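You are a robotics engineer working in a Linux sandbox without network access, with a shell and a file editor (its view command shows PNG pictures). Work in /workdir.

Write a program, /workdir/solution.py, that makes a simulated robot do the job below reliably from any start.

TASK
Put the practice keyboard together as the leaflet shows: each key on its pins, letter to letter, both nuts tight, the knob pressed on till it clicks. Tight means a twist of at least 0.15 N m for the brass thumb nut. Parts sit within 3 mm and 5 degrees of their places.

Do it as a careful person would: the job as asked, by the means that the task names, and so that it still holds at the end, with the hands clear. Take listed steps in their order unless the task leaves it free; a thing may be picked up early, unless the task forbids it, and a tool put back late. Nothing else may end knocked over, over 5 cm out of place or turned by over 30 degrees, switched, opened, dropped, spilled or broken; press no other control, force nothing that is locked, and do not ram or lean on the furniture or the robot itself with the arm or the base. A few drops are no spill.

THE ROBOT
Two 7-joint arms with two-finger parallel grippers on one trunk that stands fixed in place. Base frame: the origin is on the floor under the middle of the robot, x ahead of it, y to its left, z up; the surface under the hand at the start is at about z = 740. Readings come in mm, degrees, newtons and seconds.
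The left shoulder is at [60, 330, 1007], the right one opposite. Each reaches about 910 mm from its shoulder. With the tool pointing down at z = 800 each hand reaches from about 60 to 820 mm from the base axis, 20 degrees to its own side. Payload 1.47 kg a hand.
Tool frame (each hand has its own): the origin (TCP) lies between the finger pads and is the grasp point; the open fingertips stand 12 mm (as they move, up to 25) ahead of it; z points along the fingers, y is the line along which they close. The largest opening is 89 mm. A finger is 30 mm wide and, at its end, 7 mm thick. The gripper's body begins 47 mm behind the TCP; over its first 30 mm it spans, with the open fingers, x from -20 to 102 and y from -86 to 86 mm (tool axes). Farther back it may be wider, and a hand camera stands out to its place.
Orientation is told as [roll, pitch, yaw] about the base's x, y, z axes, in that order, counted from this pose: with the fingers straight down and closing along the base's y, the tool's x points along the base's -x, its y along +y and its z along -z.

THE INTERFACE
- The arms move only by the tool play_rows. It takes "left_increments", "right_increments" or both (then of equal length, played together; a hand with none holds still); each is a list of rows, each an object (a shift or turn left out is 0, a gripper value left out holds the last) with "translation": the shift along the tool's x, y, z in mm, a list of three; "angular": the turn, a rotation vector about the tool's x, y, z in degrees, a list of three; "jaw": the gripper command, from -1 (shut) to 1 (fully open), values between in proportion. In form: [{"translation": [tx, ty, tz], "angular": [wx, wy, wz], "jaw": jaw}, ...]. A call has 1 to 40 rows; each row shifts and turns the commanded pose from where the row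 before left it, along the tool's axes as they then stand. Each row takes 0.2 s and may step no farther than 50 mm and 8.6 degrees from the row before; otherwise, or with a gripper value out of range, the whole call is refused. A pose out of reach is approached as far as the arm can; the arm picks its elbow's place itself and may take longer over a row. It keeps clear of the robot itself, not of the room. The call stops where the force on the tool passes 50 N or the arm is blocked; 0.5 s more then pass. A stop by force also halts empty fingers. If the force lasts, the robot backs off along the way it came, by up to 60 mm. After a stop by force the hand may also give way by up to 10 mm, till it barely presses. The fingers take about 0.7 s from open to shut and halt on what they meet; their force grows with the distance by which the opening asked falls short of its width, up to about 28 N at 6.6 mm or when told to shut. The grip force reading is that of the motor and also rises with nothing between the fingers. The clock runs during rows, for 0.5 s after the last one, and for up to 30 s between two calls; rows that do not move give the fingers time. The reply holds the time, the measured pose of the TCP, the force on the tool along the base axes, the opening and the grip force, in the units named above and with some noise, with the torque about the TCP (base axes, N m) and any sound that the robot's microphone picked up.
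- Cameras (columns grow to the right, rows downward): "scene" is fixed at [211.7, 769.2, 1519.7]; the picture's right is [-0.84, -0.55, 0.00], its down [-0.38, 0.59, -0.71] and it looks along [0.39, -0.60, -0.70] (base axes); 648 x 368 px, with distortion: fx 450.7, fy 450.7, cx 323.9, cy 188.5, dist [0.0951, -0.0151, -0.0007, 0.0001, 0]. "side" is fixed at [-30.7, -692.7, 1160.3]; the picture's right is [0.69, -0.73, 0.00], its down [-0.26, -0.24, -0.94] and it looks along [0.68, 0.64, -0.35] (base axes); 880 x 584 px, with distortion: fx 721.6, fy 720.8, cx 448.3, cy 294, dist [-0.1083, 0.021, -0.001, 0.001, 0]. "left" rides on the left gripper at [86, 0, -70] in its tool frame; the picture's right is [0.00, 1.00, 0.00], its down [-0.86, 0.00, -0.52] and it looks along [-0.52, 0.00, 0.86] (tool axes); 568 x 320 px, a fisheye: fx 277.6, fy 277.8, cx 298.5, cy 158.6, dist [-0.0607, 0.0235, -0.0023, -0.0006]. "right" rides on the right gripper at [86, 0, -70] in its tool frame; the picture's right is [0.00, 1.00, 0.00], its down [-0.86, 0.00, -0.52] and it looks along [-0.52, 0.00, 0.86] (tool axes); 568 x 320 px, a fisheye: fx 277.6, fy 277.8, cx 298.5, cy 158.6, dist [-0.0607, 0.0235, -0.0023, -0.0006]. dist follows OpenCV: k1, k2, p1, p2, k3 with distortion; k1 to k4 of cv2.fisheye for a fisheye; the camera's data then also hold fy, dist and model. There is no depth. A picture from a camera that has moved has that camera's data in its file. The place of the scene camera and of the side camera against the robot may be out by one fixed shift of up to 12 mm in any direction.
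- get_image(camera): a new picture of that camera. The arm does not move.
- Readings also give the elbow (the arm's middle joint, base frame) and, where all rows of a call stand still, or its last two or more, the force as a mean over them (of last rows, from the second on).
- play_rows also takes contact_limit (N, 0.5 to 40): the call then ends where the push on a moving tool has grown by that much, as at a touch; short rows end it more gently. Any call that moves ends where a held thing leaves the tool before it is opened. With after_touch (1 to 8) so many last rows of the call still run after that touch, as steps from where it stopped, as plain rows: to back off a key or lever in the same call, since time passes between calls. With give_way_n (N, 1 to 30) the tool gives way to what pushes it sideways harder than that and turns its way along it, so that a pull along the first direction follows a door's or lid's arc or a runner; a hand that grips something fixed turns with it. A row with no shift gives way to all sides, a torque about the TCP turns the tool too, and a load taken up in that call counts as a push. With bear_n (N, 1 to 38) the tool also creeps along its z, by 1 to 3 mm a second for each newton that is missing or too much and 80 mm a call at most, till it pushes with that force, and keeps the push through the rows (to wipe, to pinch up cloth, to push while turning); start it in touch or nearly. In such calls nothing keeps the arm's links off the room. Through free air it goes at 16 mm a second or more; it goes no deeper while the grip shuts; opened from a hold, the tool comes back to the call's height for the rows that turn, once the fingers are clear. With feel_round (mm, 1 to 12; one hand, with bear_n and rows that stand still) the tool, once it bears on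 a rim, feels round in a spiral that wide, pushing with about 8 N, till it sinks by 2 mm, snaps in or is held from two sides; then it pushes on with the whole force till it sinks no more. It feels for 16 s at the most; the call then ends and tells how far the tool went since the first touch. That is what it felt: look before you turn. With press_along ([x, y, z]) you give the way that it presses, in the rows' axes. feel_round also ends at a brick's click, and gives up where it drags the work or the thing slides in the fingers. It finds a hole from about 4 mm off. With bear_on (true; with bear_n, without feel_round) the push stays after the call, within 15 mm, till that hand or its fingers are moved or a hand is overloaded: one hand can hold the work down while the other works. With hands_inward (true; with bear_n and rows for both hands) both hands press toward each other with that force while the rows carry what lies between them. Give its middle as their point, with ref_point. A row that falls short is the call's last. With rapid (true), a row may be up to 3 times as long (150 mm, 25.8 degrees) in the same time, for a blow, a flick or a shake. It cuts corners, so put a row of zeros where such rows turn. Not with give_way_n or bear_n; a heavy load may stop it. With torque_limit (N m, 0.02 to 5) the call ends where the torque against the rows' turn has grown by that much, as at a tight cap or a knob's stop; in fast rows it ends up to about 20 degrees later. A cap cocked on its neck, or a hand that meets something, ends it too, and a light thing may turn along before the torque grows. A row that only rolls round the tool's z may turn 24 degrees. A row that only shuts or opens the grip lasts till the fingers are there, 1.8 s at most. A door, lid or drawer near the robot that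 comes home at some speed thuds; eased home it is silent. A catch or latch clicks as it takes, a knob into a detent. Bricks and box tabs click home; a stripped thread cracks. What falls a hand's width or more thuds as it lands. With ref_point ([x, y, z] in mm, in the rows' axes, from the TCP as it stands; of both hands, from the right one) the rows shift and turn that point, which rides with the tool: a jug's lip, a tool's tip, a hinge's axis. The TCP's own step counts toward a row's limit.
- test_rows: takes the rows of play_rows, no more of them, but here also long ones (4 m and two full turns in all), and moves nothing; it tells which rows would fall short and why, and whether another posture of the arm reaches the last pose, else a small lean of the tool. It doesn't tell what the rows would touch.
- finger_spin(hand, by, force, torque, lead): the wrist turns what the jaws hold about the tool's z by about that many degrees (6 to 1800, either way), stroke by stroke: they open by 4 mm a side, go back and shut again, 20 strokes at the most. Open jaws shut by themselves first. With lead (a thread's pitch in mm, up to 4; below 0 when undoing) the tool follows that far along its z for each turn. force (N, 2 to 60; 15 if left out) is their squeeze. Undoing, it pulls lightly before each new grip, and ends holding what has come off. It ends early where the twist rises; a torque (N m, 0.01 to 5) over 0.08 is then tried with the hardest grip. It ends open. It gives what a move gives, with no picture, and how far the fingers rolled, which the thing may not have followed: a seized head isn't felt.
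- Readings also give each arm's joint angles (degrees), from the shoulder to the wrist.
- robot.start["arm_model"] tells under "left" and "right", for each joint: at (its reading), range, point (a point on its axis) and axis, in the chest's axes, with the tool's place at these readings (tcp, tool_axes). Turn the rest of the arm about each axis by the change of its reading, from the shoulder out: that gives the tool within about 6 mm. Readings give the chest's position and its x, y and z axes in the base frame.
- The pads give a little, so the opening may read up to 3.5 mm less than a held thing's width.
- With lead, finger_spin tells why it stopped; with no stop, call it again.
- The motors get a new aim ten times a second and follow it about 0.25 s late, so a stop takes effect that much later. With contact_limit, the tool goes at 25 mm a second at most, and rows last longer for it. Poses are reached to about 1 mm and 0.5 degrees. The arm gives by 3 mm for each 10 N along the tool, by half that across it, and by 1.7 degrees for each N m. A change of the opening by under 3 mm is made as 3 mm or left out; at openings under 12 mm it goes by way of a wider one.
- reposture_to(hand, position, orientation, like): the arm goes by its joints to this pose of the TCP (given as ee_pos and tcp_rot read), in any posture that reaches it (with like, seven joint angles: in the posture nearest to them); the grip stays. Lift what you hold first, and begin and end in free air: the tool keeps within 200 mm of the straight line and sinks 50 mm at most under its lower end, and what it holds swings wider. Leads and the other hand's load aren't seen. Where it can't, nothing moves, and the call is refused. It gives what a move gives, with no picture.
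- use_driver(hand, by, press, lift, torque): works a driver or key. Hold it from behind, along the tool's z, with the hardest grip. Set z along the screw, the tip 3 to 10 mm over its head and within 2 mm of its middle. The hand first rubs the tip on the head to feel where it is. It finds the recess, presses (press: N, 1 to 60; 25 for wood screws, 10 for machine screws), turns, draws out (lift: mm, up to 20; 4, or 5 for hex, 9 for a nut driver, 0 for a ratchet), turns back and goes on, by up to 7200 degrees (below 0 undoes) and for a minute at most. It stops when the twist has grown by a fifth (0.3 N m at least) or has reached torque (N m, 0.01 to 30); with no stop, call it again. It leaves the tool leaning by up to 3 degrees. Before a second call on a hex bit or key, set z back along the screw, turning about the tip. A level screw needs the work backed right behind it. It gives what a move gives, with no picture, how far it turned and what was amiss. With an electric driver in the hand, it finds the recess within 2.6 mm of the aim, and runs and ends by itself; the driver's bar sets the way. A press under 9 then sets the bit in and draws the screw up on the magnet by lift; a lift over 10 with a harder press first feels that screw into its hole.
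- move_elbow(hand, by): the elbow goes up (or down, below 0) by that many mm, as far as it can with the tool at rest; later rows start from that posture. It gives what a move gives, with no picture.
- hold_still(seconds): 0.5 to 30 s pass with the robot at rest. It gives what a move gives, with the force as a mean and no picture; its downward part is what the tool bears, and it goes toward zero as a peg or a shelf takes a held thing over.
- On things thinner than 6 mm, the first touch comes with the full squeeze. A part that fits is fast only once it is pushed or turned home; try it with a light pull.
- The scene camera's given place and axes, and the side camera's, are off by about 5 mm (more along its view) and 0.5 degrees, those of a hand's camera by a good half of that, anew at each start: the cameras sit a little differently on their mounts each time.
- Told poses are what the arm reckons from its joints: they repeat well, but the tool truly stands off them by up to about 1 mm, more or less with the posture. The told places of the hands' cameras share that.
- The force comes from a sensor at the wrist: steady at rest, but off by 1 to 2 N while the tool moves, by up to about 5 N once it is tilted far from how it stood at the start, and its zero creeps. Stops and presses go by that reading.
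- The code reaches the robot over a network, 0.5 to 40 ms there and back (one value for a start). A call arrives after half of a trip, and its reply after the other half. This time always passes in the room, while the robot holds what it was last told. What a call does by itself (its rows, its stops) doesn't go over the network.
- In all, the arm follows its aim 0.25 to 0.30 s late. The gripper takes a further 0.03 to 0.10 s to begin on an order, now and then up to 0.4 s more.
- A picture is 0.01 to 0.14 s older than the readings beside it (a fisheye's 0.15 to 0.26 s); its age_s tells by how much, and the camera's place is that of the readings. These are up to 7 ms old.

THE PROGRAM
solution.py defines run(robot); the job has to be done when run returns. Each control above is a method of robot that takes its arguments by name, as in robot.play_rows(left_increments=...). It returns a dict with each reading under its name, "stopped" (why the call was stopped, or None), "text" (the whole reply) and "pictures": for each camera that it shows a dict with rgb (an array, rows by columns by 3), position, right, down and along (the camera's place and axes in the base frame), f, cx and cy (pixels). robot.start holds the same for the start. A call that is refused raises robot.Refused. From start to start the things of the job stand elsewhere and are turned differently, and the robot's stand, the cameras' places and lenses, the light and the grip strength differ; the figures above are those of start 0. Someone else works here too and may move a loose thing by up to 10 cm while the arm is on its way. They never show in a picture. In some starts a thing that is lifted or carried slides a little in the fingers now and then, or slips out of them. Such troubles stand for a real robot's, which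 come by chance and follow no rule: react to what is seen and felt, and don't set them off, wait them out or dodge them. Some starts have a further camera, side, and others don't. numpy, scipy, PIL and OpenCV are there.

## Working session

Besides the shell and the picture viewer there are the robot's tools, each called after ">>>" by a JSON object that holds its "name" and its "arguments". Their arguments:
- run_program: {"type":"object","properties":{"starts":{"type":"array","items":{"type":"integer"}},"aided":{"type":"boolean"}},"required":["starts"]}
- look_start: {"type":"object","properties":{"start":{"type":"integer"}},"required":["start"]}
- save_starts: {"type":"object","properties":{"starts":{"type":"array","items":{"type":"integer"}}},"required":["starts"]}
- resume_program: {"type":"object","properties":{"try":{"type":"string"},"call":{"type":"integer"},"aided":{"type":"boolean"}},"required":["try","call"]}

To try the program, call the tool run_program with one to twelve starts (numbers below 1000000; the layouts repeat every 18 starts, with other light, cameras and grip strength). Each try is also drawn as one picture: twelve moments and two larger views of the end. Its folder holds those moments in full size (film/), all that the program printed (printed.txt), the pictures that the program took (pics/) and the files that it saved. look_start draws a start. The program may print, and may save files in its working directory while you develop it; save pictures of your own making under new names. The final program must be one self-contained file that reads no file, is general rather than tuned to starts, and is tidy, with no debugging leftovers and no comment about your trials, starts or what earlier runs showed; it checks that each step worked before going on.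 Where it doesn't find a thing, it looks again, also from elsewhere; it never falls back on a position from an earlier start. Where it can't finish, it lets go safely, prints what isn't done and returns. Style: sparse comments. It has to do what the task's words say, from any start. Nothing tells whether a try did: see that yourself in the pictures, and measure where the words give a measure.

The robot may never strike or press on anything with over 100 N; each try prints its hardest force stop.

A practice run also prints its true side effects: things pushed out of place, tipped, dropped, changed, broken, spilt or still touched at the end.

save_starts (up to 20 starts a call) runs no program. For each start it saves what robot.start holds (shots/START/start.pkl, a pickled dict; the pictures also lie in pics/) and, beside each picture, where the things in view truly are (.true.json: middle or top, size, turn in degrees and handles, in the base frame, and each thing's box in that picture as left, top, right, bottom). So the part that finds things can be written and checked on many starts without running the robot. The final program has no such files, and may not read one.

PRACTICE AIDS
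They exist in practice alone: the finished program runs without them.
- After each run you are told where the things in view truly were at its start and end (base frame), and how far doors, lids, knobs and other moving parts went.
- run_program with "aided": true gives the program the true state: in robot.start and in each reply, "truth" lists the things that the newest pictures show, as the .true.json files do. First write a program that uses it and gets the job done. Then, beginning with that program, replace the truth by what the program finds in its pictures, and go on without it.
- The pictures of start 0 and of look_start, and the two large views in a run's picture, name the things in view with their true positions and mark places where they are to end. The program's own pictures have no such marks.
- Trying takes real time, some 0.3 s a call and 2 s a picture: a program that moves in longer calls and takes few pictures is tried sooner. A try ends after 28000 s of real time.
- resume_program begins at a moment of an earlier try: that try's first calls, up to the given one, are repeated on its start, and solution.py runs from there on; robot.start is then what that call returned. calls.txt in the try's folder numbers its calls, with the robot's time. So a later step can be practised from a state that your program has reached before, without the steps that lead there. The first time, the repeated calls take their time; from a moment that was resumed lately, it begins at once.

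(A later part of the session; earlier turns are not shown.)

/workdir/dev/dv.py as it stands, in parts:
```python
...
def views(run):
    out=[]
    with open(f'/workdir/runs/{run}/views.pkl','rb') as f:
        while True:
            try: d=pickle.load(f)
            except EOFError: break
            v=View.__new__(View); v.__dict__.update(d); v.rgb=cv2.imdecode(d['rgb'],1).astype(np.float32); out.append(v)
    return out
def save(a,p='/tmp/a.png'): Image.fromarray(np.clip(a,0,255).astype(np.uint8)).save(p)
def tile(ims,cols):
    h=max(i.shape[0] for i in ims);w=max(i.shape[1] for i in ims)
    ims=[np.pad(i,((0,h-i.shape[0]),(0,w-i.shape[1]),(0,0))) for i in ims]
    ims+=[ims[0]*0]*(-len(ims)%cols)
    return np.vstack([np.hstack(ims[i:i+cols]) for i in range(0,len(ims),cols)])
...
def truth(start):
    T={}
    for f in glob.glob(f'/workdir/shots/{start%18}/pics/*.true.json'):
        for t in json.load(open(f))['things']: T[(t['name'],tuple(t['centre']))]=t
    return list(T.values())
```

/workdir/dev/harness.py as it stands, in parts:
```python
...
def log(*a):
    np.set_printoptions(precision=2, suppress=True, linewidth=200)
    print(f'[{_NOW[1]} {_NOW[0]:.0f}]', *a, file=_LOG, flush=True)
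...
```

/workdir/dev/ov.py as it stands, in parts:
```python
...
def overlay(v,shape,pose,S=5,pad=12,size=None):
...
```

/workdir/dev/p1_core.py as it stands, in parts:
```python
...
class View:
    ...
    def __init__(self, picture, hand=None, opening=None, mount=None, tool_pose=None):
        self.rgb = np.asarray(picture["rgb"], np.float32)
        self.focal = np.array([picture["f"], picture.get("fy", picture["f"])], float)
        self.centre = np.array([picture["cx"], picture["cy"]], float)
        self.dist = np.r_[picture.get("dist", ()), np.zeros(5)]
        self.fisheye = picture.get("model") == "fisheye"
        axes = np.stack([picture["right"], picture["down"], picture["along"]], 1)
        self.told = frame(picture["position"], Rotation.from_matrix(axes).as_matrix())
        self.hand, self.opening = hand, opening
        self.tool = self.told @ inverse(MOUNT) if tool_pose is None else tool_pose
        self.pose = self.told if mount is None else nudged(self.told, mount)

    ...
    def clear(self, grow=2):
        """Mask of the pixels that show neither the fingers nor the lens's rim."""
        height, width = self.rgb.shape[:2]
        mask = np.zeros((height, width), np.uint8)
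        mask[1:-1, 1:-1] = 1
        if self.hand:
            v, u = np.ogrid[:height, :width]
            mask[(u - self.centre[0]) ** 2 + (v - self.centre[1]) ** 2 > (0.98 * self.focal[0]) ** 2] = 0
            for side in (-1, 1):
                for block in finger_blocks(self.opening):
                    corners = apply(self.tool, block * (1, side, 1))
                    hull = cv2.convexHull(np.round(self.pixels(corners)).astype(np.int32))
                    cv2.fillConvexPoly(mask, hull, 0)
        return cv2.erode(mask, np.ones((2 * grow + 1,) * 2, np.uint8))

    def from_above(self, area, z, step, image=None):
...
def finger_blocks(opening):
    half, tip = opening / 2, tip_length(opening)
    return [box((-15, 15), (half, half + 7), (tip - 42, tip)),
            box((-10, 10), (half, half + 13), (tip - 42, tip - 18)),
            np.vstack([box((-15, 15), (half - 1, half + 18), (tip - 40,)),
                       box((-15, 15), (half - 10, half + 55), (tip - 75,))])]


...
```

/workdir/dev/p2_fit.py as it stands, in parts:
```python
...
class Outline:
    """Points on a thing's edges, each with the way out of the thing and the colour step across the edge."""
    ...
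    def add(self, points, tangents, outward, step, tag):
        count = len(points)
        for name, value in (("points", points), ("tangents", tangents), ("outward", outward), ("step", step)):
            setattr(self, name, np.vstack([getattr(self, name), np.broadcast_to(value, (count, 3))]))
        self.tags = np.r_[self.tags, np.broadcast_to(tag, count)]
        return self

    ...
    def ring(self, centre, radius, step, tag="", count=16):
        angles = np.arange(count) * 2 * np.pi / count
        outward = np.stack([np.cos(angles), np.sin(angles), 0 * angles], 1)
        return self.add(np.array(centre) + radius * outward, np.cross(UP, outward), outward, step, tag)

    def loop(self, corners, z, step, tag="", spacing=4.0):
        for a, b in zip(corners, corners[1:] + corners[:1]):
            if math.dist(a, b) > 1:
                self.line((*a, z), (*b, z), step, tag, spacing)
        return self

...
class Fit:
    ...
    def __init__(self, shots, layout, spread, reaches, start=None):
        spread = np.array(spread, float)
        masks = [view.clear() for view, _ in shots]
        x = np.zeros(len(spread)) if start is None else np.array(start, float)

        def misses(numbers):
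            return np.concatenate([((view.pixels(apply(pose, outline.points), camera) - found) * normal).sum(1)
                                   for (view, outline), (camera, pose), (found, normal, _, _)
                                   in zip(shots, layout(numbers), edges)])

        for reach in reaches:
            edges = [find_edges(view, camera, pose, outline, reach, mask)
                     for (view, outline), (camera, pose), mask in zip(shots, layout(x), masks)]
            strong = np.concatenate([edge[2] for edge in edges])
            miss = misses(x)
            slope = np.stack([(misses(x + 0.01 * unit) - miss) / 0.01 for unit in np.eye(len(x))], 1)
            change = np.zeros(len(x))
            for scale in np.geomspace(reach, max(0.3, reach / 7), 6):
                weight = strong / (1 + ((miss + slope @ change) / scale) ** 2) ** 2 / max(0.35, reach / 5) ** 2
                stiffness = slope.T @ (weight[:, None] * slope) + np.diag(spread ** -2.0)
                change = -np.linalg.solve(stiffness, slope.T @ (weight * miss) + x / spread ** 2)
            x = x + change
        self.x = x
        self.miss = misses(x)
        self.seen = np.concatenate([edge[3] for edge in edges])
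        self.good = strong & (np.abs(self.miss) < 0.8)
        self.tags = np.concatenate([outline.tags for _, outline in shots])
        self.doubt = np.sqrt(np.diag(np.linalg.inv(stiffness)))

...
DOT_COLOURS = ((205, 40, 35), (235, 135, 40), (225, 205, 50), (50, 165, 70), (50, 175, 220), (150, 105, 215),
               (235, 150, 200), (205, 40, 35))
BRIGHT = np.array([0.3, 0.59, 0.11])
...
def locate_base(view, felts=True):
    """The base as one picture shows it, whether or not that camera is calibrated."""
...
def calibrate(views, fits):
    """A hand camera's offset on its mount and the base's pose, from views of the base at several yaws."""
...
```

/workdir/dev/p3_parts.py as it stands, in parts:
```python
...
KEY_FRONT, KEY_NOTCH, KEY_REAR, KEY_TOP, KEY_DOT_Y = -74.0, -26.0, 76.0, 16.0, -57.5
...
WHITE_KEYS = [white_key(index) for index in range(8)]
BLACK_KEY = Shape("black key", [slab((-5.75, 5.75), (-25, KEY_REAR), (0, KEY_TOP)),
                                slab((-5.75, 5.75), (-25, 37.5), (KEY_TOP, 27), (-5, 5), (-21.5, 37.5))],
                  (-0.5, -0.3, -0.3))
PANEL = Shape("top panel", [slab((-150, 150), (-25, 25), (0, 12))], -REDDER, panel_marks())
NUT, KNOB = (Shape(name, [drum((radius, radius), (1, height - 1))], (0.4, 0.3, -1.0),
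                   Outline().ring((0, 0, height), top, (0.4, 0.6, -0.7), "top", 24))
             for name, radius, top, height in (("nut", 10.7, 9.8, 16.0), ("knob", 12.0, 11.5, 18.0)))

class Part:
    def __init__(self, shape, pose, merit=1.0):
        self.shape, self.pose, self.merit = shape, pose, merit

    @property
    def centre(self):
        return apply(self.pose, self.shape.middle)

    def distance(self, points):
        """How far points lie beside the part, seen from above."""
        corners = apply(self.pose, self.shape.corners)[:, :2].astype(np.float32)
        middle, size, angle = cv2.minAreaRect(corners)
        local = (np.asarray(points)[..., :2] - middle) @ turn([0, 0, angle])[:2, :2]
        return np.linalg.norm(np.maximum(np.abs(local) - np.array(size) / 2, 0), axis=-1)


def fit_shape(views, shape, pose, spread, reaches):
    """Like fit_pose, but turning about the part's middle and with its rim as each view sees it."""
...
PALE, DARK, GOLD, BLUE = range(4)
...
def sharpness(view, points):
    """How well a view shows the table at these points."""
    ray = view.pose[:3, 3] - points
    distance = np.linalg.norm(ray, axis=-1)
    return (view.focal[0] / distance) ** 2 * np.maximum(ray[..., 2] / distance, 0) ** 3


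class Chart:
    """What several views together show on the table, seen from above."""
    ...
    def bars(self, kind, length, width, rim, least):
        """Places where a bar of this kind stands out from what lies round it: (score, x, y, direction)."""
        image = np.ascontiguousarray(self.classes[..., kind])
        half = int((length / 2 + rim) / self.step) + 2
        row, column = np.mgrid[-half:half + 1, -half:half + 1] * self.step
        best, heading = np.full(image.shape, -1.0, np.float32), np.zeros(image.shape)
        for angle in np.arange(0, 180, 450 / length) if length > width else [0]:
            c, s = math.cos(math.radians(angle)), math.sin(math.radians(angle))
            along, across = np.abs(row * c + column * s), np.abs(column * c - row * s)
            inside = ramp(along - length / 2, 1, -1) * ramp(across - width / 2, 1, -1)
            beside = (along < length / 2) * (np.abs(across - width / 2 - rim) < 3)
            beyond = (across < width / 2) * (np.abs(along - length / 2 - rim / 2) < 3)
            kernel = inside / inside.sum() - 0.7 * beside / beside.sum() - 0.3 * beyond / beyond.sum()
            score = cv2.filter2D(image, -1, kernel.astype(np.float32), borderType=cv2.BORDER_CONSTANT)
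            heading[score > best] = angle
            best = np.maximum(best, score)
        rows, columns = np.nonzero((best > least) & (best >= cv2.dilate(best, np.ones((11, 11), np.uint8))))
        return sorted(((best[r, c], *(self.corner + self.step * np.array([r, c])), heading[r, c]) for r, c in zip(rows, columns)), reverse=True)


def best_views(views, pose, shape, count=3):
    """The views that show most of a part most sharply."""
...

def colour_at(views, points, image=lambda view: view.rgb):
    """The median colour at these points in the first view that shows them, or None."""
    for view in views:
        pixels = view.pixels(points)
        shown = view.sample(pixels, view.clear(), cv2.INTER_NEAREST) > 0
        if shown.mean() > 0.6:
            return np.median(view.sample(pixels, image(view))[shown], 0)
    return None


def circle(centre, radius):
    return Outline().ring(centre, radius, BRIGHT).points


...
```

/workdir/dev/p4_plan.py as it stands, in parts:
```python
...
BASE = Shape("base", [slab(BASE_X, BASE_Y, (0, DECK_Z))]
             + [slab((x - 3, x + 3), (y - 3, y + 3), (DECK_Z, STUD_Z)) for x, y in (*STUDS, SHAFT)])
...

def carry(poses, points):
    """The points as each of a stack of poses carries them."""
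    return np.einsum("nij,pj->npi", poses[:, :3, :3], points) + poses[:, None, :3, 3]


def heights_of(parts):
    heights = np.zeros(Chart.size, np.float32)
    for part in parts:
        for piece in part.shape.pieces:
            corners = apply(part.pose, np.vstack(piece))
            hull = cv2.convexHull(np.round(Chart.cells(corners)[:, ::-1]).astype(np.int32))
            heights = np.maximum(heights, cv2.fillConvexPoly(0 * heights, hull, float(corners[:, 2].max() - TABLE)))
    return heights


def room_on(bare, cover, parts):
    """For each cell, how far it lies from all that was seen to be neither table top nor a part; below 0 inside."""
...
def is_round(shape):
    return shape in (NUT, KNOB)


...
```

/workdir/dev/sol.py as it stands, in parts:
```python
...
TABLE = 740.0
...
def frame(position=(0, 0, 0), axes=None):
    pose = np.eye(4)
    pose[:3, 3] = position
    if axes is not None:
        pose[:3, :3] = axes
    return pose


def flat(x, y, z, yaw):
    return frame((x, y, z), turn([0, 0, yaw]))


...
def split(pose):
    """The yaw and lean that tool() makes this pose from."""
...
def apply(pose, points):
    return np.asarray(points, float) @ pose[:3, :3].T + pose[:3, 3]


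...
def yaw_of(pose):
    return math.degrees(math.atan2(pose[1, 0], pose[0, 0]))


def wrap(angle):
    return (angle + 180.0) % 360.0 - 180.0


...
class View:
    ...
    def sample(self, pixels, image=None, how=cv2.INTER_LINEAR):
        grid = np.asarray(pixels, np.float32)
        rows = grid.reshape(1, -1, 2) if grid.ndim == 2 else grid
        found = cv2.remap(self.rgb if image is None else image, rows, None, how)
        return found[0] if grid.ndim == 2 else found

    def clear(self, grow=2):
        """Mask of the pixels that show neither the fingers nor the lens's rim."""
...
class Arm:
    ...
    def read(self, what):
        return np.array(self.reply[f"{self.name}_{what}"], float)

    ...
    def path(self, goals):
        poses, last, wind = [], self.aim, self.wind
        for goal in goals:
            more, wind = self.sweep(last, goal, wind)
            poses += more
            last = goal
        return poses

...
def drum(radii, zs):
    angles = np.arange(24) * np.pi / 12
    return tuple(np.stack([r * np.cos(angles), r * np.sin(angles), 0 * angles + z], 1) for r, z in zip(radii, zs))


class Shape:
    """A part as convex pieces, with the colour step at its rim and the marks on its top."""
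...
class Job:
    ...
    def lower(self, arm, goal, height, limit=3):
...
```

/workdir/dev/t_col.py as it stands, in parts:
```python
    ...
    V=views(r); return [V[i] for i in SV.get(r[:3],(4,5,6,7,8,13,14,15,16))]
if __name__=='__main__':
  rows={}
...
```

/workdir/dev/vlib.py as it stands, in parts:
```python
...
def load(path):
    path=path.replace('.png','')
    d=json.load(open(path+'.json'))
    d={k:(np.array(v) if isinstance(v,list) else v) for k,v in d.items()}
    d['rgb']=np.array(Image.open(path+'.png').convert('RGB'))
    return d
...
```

```bash
cd /workdir/dev; python3 - <<'E'
s=open('p3_parts.py').read()
a=s.index("def colour_at(")
s=s[:a]+'''def circle(centre, radius, count=16):
    return Outline().ring(centre, radius, BRIGHT, count=count).points


def carry(poses, points):
    """The points as each of a stack of poses carries them."""
    return np.einsum("nij,pj->npi", poses[:, :3, :3], points) + poses[:, None, :3, 3]


def hue_of(colours):
    level = np.log(np.asarray(colours, float) + 25)
    return level - level.mean(-1, keepdims=True)


def dot_gaps(views, poses):
    """For a white key at each pose: how far the colour where its dot would be lies from each note's."""
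    spots = np.vstack([circle((0, KEY_DOT_Y, KEY_TOP), 6.3, 12), circle((0, -39, KEY_TOP), 6, 6)])
    hues, gaps = hue_of(DOT_COLOURS), np.full((len(poses), 8), np.nan)
    for view in views:
        pixels = view.pixels(carry(poses, spots))
        shown = (view.sample(pixels, view.clear(), cv2.INTER_NEAREST) > 0).mean(1) > 0.9
        seen = hue_of(view.sample(pixels))
        white = seen[:, 12:].mean(1, keepdims=True)
        seen = seen[:, :12] - white
        strength = np.clip(seen.mean(1) @ hues.T / (hues ** 2).sum(1), 0.4, 1.4)
        apart = np.linalg.norm(seen[:, :, None] - strength[:, None, :, None] * hues, axis=-1).mean(1)
        gap = apart / (strength * np.linalg.norm(hues, axis=1)) + 2 * np.maximum(np.linalg.norm(white, axis=-1) - 0.15, 0)
        gaps = np.fmin(gaps, np.where(shown[:, None], gap, np.nan))
    return np.nan_to_num(gaps, nan=9.0)


ROUGH, ROUGH_REACH = (5, 6, 0.3, 0.01, 0.01, 3), ((5, 4), (3, 2, 1.5))
STOCK = {**dict.fromkeys(WHITE_KEYS, 1), BLACK_KEY: 5, PANEL: 1, NUT: 2, KNOB: 1}


def lying(shape, x, y, yaw):
    return flat(x, y, TABLE, yaw) @ frame(-shape.middle * (1, 1, 0))


def rated(views, shape, pose, reaches=ROUGH_REACH):
    """The part as fitted to the views that show it best, with a merit between 0 and 1."""
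    near = best_views(views, pose, shape)
    if not near:
        return Part(shape, pose, 0.0)
    fit = fit_shape(near, shape, pose, ROUGH, reaches)
    merit = np.mean((fit.strong / (1 + (fit.miss / 0.9) ** 4))[fit.seen]) if fit.seen.any() else 0.0
    if shape in WHITE_KEYS:
        merit -= 0.6 * np.clip(dot_gaps(near, fit.pose[None])[0, WHITE_KEYS.index(shape)] - 0.3, 0, 1)
    return Part(shape, fit.pose, merit)


def white_key_at(views, x, y, heading):
    found = []
    for yaw in (heading - 90, heading + 90):
        pose = lying(WHITE_KEYS[1], x, y, yaw)
        near = best_views(views, pose, WHITE_KEYS[1])
        tries = np.array([pose @ frame((dx, dy, 0)) for dx in range(-8, 9, 2) for dy in range(-20, 21, 2)])
        gaps = dot_gaps(near, tries)
        for index in np.argsort(gaps.min(0))[:3]:
            if gaps[:, index].min() < 0.6:
                found.append(rated(near, WHITE_KEYS[index], tries[gaps[:, index].argmin()]))
    return found


def guess_parts(views, chart, wanted):
    guesses = []
    if wanted & set(WHITE_KEYS):
        for _, x, y, heading in chart.bars(PALE, 150, 13, 15, 0.35)[:24]:
            guesses += white_key_at(views, x, y, heading)
    if BLACK_KEY in wanted:
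        for _, x, y, heading in chart.bars(DARK, 98, 10, 16, 0.3)[:12]:
            guesses += [rated(views, BLACK_KEY, lying(BLACK_KEY, x, y, heading + way) @ frame((0, along, 0)))
                        for way in (-90, 90) for along in (-6, 6)]
    if wanted & {NUT, KNOB}:
        for _, x, y, _ in chart.bars(GOLD, 18, 18, 14, 0.25)[:8]:
            guesses += [rated(views, shape, lying(shape, x, y, 0)) for shape in (NUT, KNOB)]
    if PANEL in wanted:
        for _, x, y, heading in chart.bars(BLUE, 296, 46, 8, 0.35)[:3]:
            guesses.append(rated(views, PANEL, lying(PANEL, x, y, heading)))
    return guesses


def find_parts(views, chart, stock, known=()):
    """The best matches on the bare table for so many parts of each shape, other than the known ones."""
    parts, wanted = [], {shape for shape in stock if stock[shape] > 0}
    for part in sorted(guess_parts(views, chart, wanted), key=lambda part: -part.merit):
        low, high = part.shape.low - 16, part.shape.high + 16
        around = Outline().loop([low[:2], (high[0], low[1]), high[:2], (low[0], high[1])], 0, BRIGHT).points
        on_table = chart.bare[chart.index(apply(part.pose, around))].mean()
        inside = apply(part.pose, part.shape.middle + np.linspace(-0.4, 0.4, 9)[:, None] * (high - low - 32) * (0, 1, 0))
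        if (part.merit > 0.5 and on_table > 0.55 and sum(other.shape is part.shape for other in parts) < stock.get(part.shape, 0)
                and all((other.distance(inside) > 0).mean() > 0.6 for other in (*parts, *known))):
            parts.append(part)
    return parts
'''
open('p3_parts.py','w').write(s)
s=open('p2_fit.py').read()
s=s.replace("        self.good = strong & (np.abs(self.miss) < 0.8)\n","        self.strong, self.good = strong, strong & (np.abs(self.miss) < 0.8)\n")
open('p2_fit.py','w').write(s)
s=open('p4_plan.py').read()
a=s.index("def carry("); b=s.index("def heights_of")
s=s[:a]+s[b:]
open('p4_plan.py','w').write(s)
E
cat > t_find.py <<'E'
from dv import *
import time,pickle
BASES=pickle.load(open('/workdir/dev/bases.pkl','rb'))
def nm(n): return n.replace(' piano key','').replace('note ','').replace('brass thumb ','').replace(' key','').lower()
def survey(r):
    V=views(r)
    if r[:3]=='006': return [V[i] for i in (4,5,6,7,12,13,14,15)]
    if r[:3] in('007','008'): return [V[i] for i in (4,5,6,7,8,13,14,15,16)]
    return [v for v in V if getattr(v,'role','')=='survey']
def check(parts,start,verbose=False):
    T=truth(start); out=[]; used=set()
    for t in T:
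        c=[(np.linalg.norm(p.centre[:2]-t['centre'][:2]),i) for i,p in enumerate(parts) if nm(p.shape.name)==nm(t['name'])]
        if not c or min(c)[0]>10: out.append(f"MISS {t['name']} {t['centre']}"); continue
        d,i=min(c); used.add(i); p=parts[i]
        e=wrap(yaw_of(p.pose)-t['yaw'])
        if p.shape is NUT: e=0
        if p.shape is PANEL: e=wrap(2*e)/2
        if verbose or d>3 or abs(e)>2 or p.merit<.68: out.append(f"{p.shape.name} d{d:.1f} a{e:.1f} m{p.merit:.2f}")
    for i,p in enumerate(parts):
        if i not in used: out.append(f"{'' if p.shape is KNOB else 'EXTRA '}{p.shape.name} {p.centre[:2].round()} m{p.merit:.2f}")
    return out
if __name__=='__main__':
    ims=[]
    for r in sys.argv[1:]:
        V=survey(r); t=time.time(); ch=Chart(V); n=int(r.split('start')[1]); base=Part(BASE,flat(*BASES[n%18],740,-90))
        parts=find_parts(V,ch,STOCK,[base]); print(r,round(time.time()-t,1),*check(parts,n),sep=' | ')
        print('   round',[f"{rated(V,NUT,p.pose).merit:.2f}/{rated(V,KNOB,p.pose).merit:.2f}" for p in parts if is_round(p.shape)],flush=True)
        c=ch.classes; im=c[...,0,None]*[255,255,255]+c[...,1,None]*[255,0,255]+c[...,2,None]*[255,200,0]+c[...,3,None]*[0,0,255]+ch.bare[...,None]*[70,50,30]
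        room=room_on(ch.bare,ch.cover,parts+[base]); im[np.abs(room)<3]=(0,255,0); im[np.abs(room-30)<1]=(0,120,0)
        ims.append(im[::-1,::-1])
    save(tile(ims,2))
E
python3 t_find.py 006_start18 006_start20 006_start24 006_start30 008_start0
cat > /tmp/c.py <<'E'
import sys; sys.path.insert(0,'/workdir/dev')
from dv import *
for r in ('006_start18','006_start20','006_start24','006_start30'):
    V=views(r)
    for o in (0,8):
        W=V[o:o+4]
        for v in W: v.pose=v.told
        F=[locate_base(v) for v in W]
        if all(F): print(r,o,(calibrate(W[:3],F[:3]).mount-calibrate(W,F).mount))
        else: print(r,o,[f is not None for f in F])
E
python3 /tmp/c.py
```

```text
006_start18 | 12.4 | MISS high c piano key [710.0, 297.0, 748.0] | knob [775. 370.] m0.65
   round ['0.79/0.43', '0.79/0.44', '0.63/0.66']
006_start20 | 11.9 | knob [665. 530.] m0.73
   round ['0.77/0.42', '0.74/0.49', '0.72/0.61']
006_start24 | 12.4 | knob [496. 422.] m0.65
   round ['0.80/0.35', '0.76/0.52', '0.70/0.66']
006_start30 | 12.8 | nut d2.1 a0.0 m0.64 | knob [729. 459.] m0.64
   round ['0.80/0.45', '0.65/0.50', '0.60/0.64']
008_start0 | 11.9 | MISS high c piano key [710.0, 297.0, 748.0] | MISS brass thumb nut [884.0, -251.0, 748.0] | EXTRA nut [777. 371.] m0.73
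   round ['0.76/0.40', '0.76/0.62']
006_start18 0 [ 0.33  0.03 -0.17 -0.01 -0.04  0.07]
006_start18 8 [ 0.06 -0.18 -0.07 -0.05 -0.04  0.03]
006_start20 0 [True, True, True, False]
006_start20 8 [True, True, True, False]
006_start24 0 [True, True, True, False]
006_start24 8 [True, True, True, False]
006_start30 0 [ 0.04 -0.15  0.17  0.01 -0.03  0.06]
006_start30 8 [-0.06  0.19  0.05  0.03 -0.01  0.02]
```

```bash
cd /workdir/dev; cat > /tmp/k.py <<'E'
import sys; sys.path.insert(0,'/workdir/dev')
from dv import *
from t_find import survey
from ov import overlay
V=survey('008_start0'); ch=Chart(V)
for sc,x,y,h in ch.bars(PALE,150,13,15,0.2):
    if math.dist((x,y),(710,297))<60:
        print(sc,x,y,h,[(p.shape.name,round(p.merit,2),p.centre.round()) for p in white_key_at(V,x,y,h)])
print(ch.bars(PALE,150,13,15,0.35)[:26][-1], len(ch.bars(PALE,150,13,15,0.35)))
A=views('008_start0'); ims=[]
for sh,c in ((KNOB,(776.5,370.5)),(NUT,(772,-297))):
    pose=lying(sh,*c,0)
    ok=[v for v in A if v.sample(v.pixels(apply(pose,sh.corners)),v.clear(),cv2.INTER_NEAREST).min()>0]
    ok.sort(key=lambda v:np.linalg.norm(v.pose[:3,3]-pose[:3,3]))
    for v in ok[:4]:
        p=rated([v],sh,pose); ims.append(overlay(v,sh,p.pose,size=330,pad=7))
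save(tile(ims,4))
E
python3 /tmp/k.py
```

```text
0.8629572 708.0 300.0 174.0 [('D', np.float64(0.21), array([735., 301., 748.]))]
0.8224592 734.0 298.0 177.0 [('D', np.float64(0.24), array([734., 299., 748.])), ('E', np.float64(0.34), array([734., 296., 748.])), ('low C', np.float64(0.23), array([734., 296., 748.]))]
0.48437235 664.0 318.0 150.0 [('D', np.float64(0.06), array([666., 308., 748.])), ('E', np.float64(0.06), array([666., 308., 748.])), ('D', np.float64(0.03), array([650., 334., 748.])), ('E', np.float64(0.02), array([645., 328., 748.]))]
(np.float32(0.53891736), np.float64(350.0), np.float64(-552.0), np.float64(177.0)) 108
```

View /tmp/a.png

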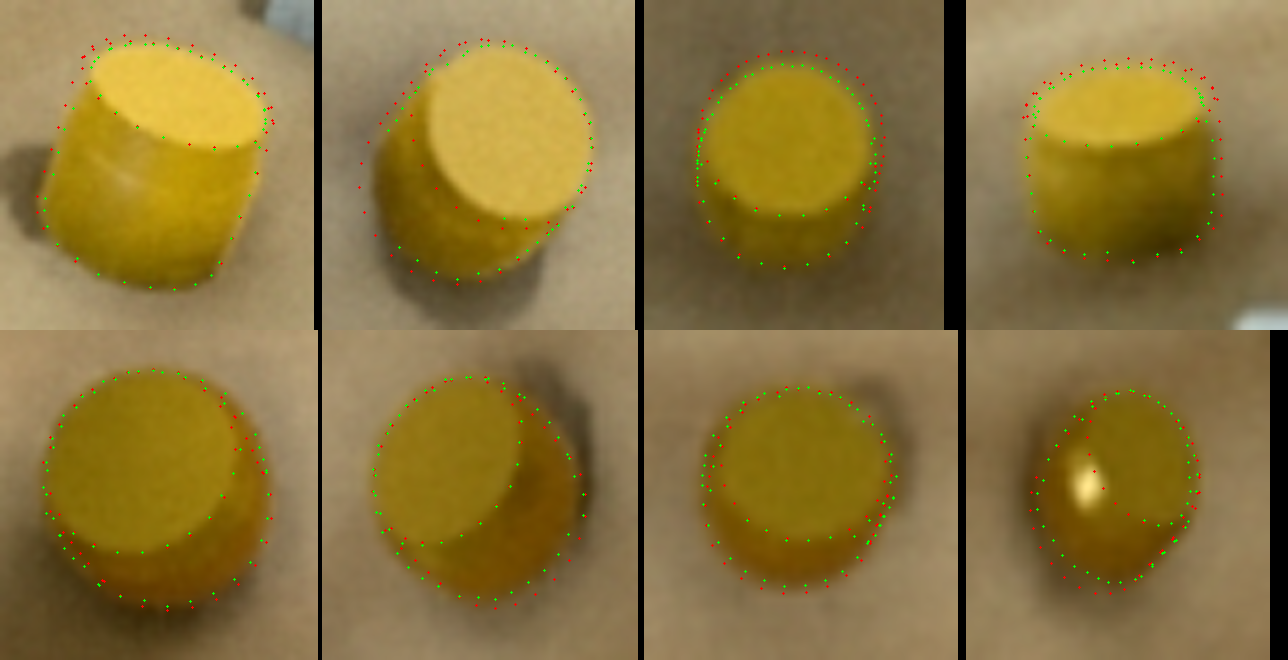

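```bash
cd /workdir/dev; cat > /tmp/k.py <<'E'
import sys; sys.path.insert(0,'/workdir/dev')
from dv import *
from t_find import survey
V=survey('008_start0')
pose=lying(WHITE_KEYS[7],710,297,-93)
for i,v in enumerate(V): print(i, v in best_views(V,pose,WHITE_KEYS[1]), dot_gaps([v],pose[None])[0][[0,6]], colour_at if 0 else '')
A=views('008_start0')
def mk(kind,p):
    if kind=='knob': return Shape('k',[drum((p[0],p[1]),(0,p[2]))],(0.4,0.3,-1.0),Outline().ring((0,0,p[2]),p[1],(0.4,0.6,-0.7),'top',24))
    return Shape('n',[drum((p[0],p[3]),(0,p[4])),drum((p[3],p[1]),(p[4],p[2]))],(0.4,0.3,-1.0),Outline().ring((0,0,p[2]),p[1],(0.4,0.6,-0.7),'top',24))
for kind,c,p in (('knob',(776.5,370.5),[12,10.5,18]),('nut',(772,-297),[9.8,9.8,16,11,7])):
    sh=mk(kind,p); pose=lying(sh,*c,0)
    ok=[v for v in A if v.sample(v.pixels(apply(pose,sh.corners)),v.clear(),cv2.INTER_NEAREST).min()>0]
    ok.sort(key=lambda v:np.linalg.norm(v.pose[:3,3]-pose[:3,3])); ok=ok[:7]
    def score(p):
        sh=mk(kind,p); t=0
        for v in ok:
            f=fit_shape([v],sh,pose,(3,3,0.3,.01,.01,.01),((3,2,1.5),)); t+=np.mean(f.strong/(1+(f.miss/0.5)**2))
        return t/len(ok)
    best=score(p)
    for step in (0.6,0.3,0.3,0.15):
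        for i in range(len(p)):
            for d in (step,-step):
                q=list(p); q[i]+=d*(3 if i==4 else 1); s=score(q)
                if s>best: best,p=s,q
    print(kind,np.round(p,2),best)
E
python3 /tmp/k.py
```

```text
0 False [9. 9.] 
1 True [9. 9.] 
2 True [9. 9.] 
3 False [9. 9.] 
4 False [0.24 1.14] 
5 False [0.22 0.89] 
6 False [9. 9.] 
7 False [9. 9.] 
8 False [9. 9.] 
knob [11.25 10.65 16.95] 0.7598781274465639
nut [ 9.65  9.95 14.65 11.9   9.7 ] 0.6442163803304666
```

```bash
cd /workdir/dev; python3 - <<'E'
s=open('p3_parts.py').read()
a=s.index("NUT, KNOB = ("); b=s.index("class Part:")
s=s[:a]+'''GOLD_RIM, GOLD_TOP = (0.4, 0.3, -1.0), (0.4, 0.6, -0.7)
NUT = Shape("nut", [drum((9.7, 11.9), (0, 9.5)), drum((11.9, 10), (9.5, 15))], GOLD_RIM,
            Outline().ring((0, 0, 15), 10, GOLD_TOP, "top", 24))
KNOB = Shape("knob", [drum((11.3, 10.7), (0, 17.3))], GOLD_RIM, Outline().ring((0, 0, 17.3), 10.7, GOLD_TOP, "top", 24))


'''+s[b:]
s=s.replace('''        shown = (view.sample(pixels, view.clear(), cv2.INTER_NEAREST) > 0).mean(1) > 0.9
''','''        shown = (view.sample(pixels, view.clear(), cv2.INTER_NEAREST) > 0).mean(1) > 0.9
        shown &= sharpness(view, poses[:, :3, 3]) > 0.1
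''')
s=s.replace("np.clip(dot_gaps(near, fit.pose[None])","np.clip(dot_gaps(views, fit.pose[None])")
s=s.replace('''        near = best_views(views, pose, WHITE_KEYS[1])
        tries''','''        tries''').replace("gaps = dot_gaps(near, tries)","gaps = dot_gaps(views, tries)").replace("found.append(rated(near,","found.append(rated(views,")
s=s.replace('''        rows, columns = np.nonzero((best > least) &''','''        on_table = cv2.blur(self.bare.astype(np.float32), (half + 15,) * 2) > 0.3
        rows, columns = np.nonzero(on_table & (best > least) &''')
s=s.replace('''            guesses += [rated(views, shape, lying(shape, x, y, 0)) for shape in (NUT, KNOB)]''','''            guesses.append(max((rated(views, shape, lying(shape, x, y, 0)) for shape in (NUT, KNOB)), key=merit_of))''')
s=s.replace("def lying(","def merit_of(part):\n    return part.merit\n\n\ndef lying(")
s=s.replace("sorted(guess_parts(views, chart, wanted), key=lambda part: -part.merit)","sorted(guess_parts(views, chart, wanted), key=merit_of, reverse=True)")
s=s.replace('''        mask = np.zeros((height, width), np.uint8)''','''XX''') if 0 else s
open('p3_parts.py','w').write(s)
s=open('p1_core.py').read()
s=s.replace('''        height, width = self.rgb.shape[:2]
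        mask = np.zeros((height, width), np.uint8)
        mask[1:-1, 1:-1] = 1
        if self.hand:
            v, u = np.ogrid[:height, :width]
            mask[(u - self.centre[0]) ** 2 + (v - self.centre[1]) ** 2 > (0.98 * self.focal[0]) ** 2] = 0
            for side in (-1, 1):
                for block in finger_blocks(self.opening):
                    corners = apply(self.tool, block * (1, side, 1))
                    hull = cv2.convexHull(np.round(self.pixels(corners)).astype(np.int32))
                    cv2.fillConvexPoly(mask, hull, 0)
        return cv2.erode(mask, np.ones((2 * grow + 1,) * 2, np.uint8))
''','''        key = (grow, self.pose.tobytes())
        if key not in self.masks:
            v, u = np.ogrid[:self.rgb.shape[0], :self.rgb.shape[1]]
            mask = (np.hypot(u - self.centre[0], v - self.centre[1]) < 0.98 * self.focal[0]).astype(np.uint8)
            mask[[0, -1]] = mask[:, [0, -1]] = 0
            for side, block in itertools.product((-1, 1), finger_blocks(self.opening)):
                corners = self.pixels(apply(self.tool, block * (1, side, 1)))
                cv2.fillConvexPoly(mask, cv2.convexHull(np.round(corners).astype(np.int32)), 0)
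            self.masks[key] = cv2.erode(mask, np.ones((2 * grow + 1,) * 2, np.uint8))
        return self.masks[key]
''')
s=s.replace("        self.hand, self.opening = hand, opening\n","        self.hand, self.opening, self.masks = hand, opening, {}\n")
open('p1_core.py','w').write(s)
s=open('dv.py').read()
s=s.replace("v.__dict__.update(d);","v.__dict__.update(d); v.masks={};")
open('dv.py','w').write(s)
E
python3 t_find.py 006_start18 006_start20 006_start24 006_start30 008_start0
```

```text
006_start18 | 10.6 | knob [777. 371.] m0.88
   round ['0.93/0.64', '0.88/0.61', '0.69/0.87']
006_start20 | 10.9 | knob [665. 529.] m0.94
   round ['0.72/0.91', '0.90/0.64', '0.88/0.60']
006_start24 | 13.1 | knob [495. 422.] m0.93
   round ['0.67/0.92', '0.90/0.58', '0.85/0.57']
006_start30 | 9.5 | knob [730. 458.] m0.90
   round ['0.92/0.63', '0.66/0.90', '0.81/0.53']
008_start0 | 9.0 | MISS high c piano key [710.0, 297.0, 748.0] | knob [777. 370.] m0.92
   round ['0.73/0.92', '0.88/0.60', '0.81/0.56']
```

```bash
cd /workdir/dev; cat > /tmp/k.py <<'E'
import sys; sys.path.insert(0,'/workdir/dev')
from dv import *
from t_find import survey
from ov import overlay
V=survey('008_start0'); ch=Chart(V); ims=[]
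for sc,x,y,h in ch.bars(PALE,150,13,15,0.35):
    if math.dist((x,y),(710,297))<20:
        for p in white_key_at(V,x,y,h):
            print(sc,x,y,h,p.shape.name,round(p.merit,2),p.centre.round(),yaw_of(p.pose))
            if p.shape.name=='high C': ims+=[overlay(v,p.shape,p.pose,size=500) for v in best_views(V,p.pose,p.shape)]
print(len(ch.bars(PALE,150,13,15,0.35)))
p=rated(V,WHITE_KEYS[7],lying(WHITE_KEYS[7],710,297,-93)); print(p.merit)
E
python3 /tmp/k.py
```

```text
0.8629572 708.0 300.0 174.0 D 0.21 [735. 301. 748.] 84.07443072444813
0.8629572 708.0 300.0 174.0 low C -0.38 [709. 294. 748.] -98.8053207744496
0.8629572 708.0 300.0 174.0 high C 0.39 [710. 298. 748.] -93.13574169850101
48
0.3901269861665919
```

```bash
cd /workdir/dev; cat >> /tmp/k.py <<'E'
print(dot_gaps(V,p.pose[None]), [round(float(sharpness(v,p.pose[:3,3])),2) for v in V])
save(tile(ims,3))
E
python3 /tmp/k.py | tail -2
```

```text
0.3901269861665919
[[9. 9. 9. 9. 9. 9. 9. 9.]] [0.07, 0.38, 0.92, 0.23, 0.1, 0.03, 0.06, 0.01, 0.01]
```

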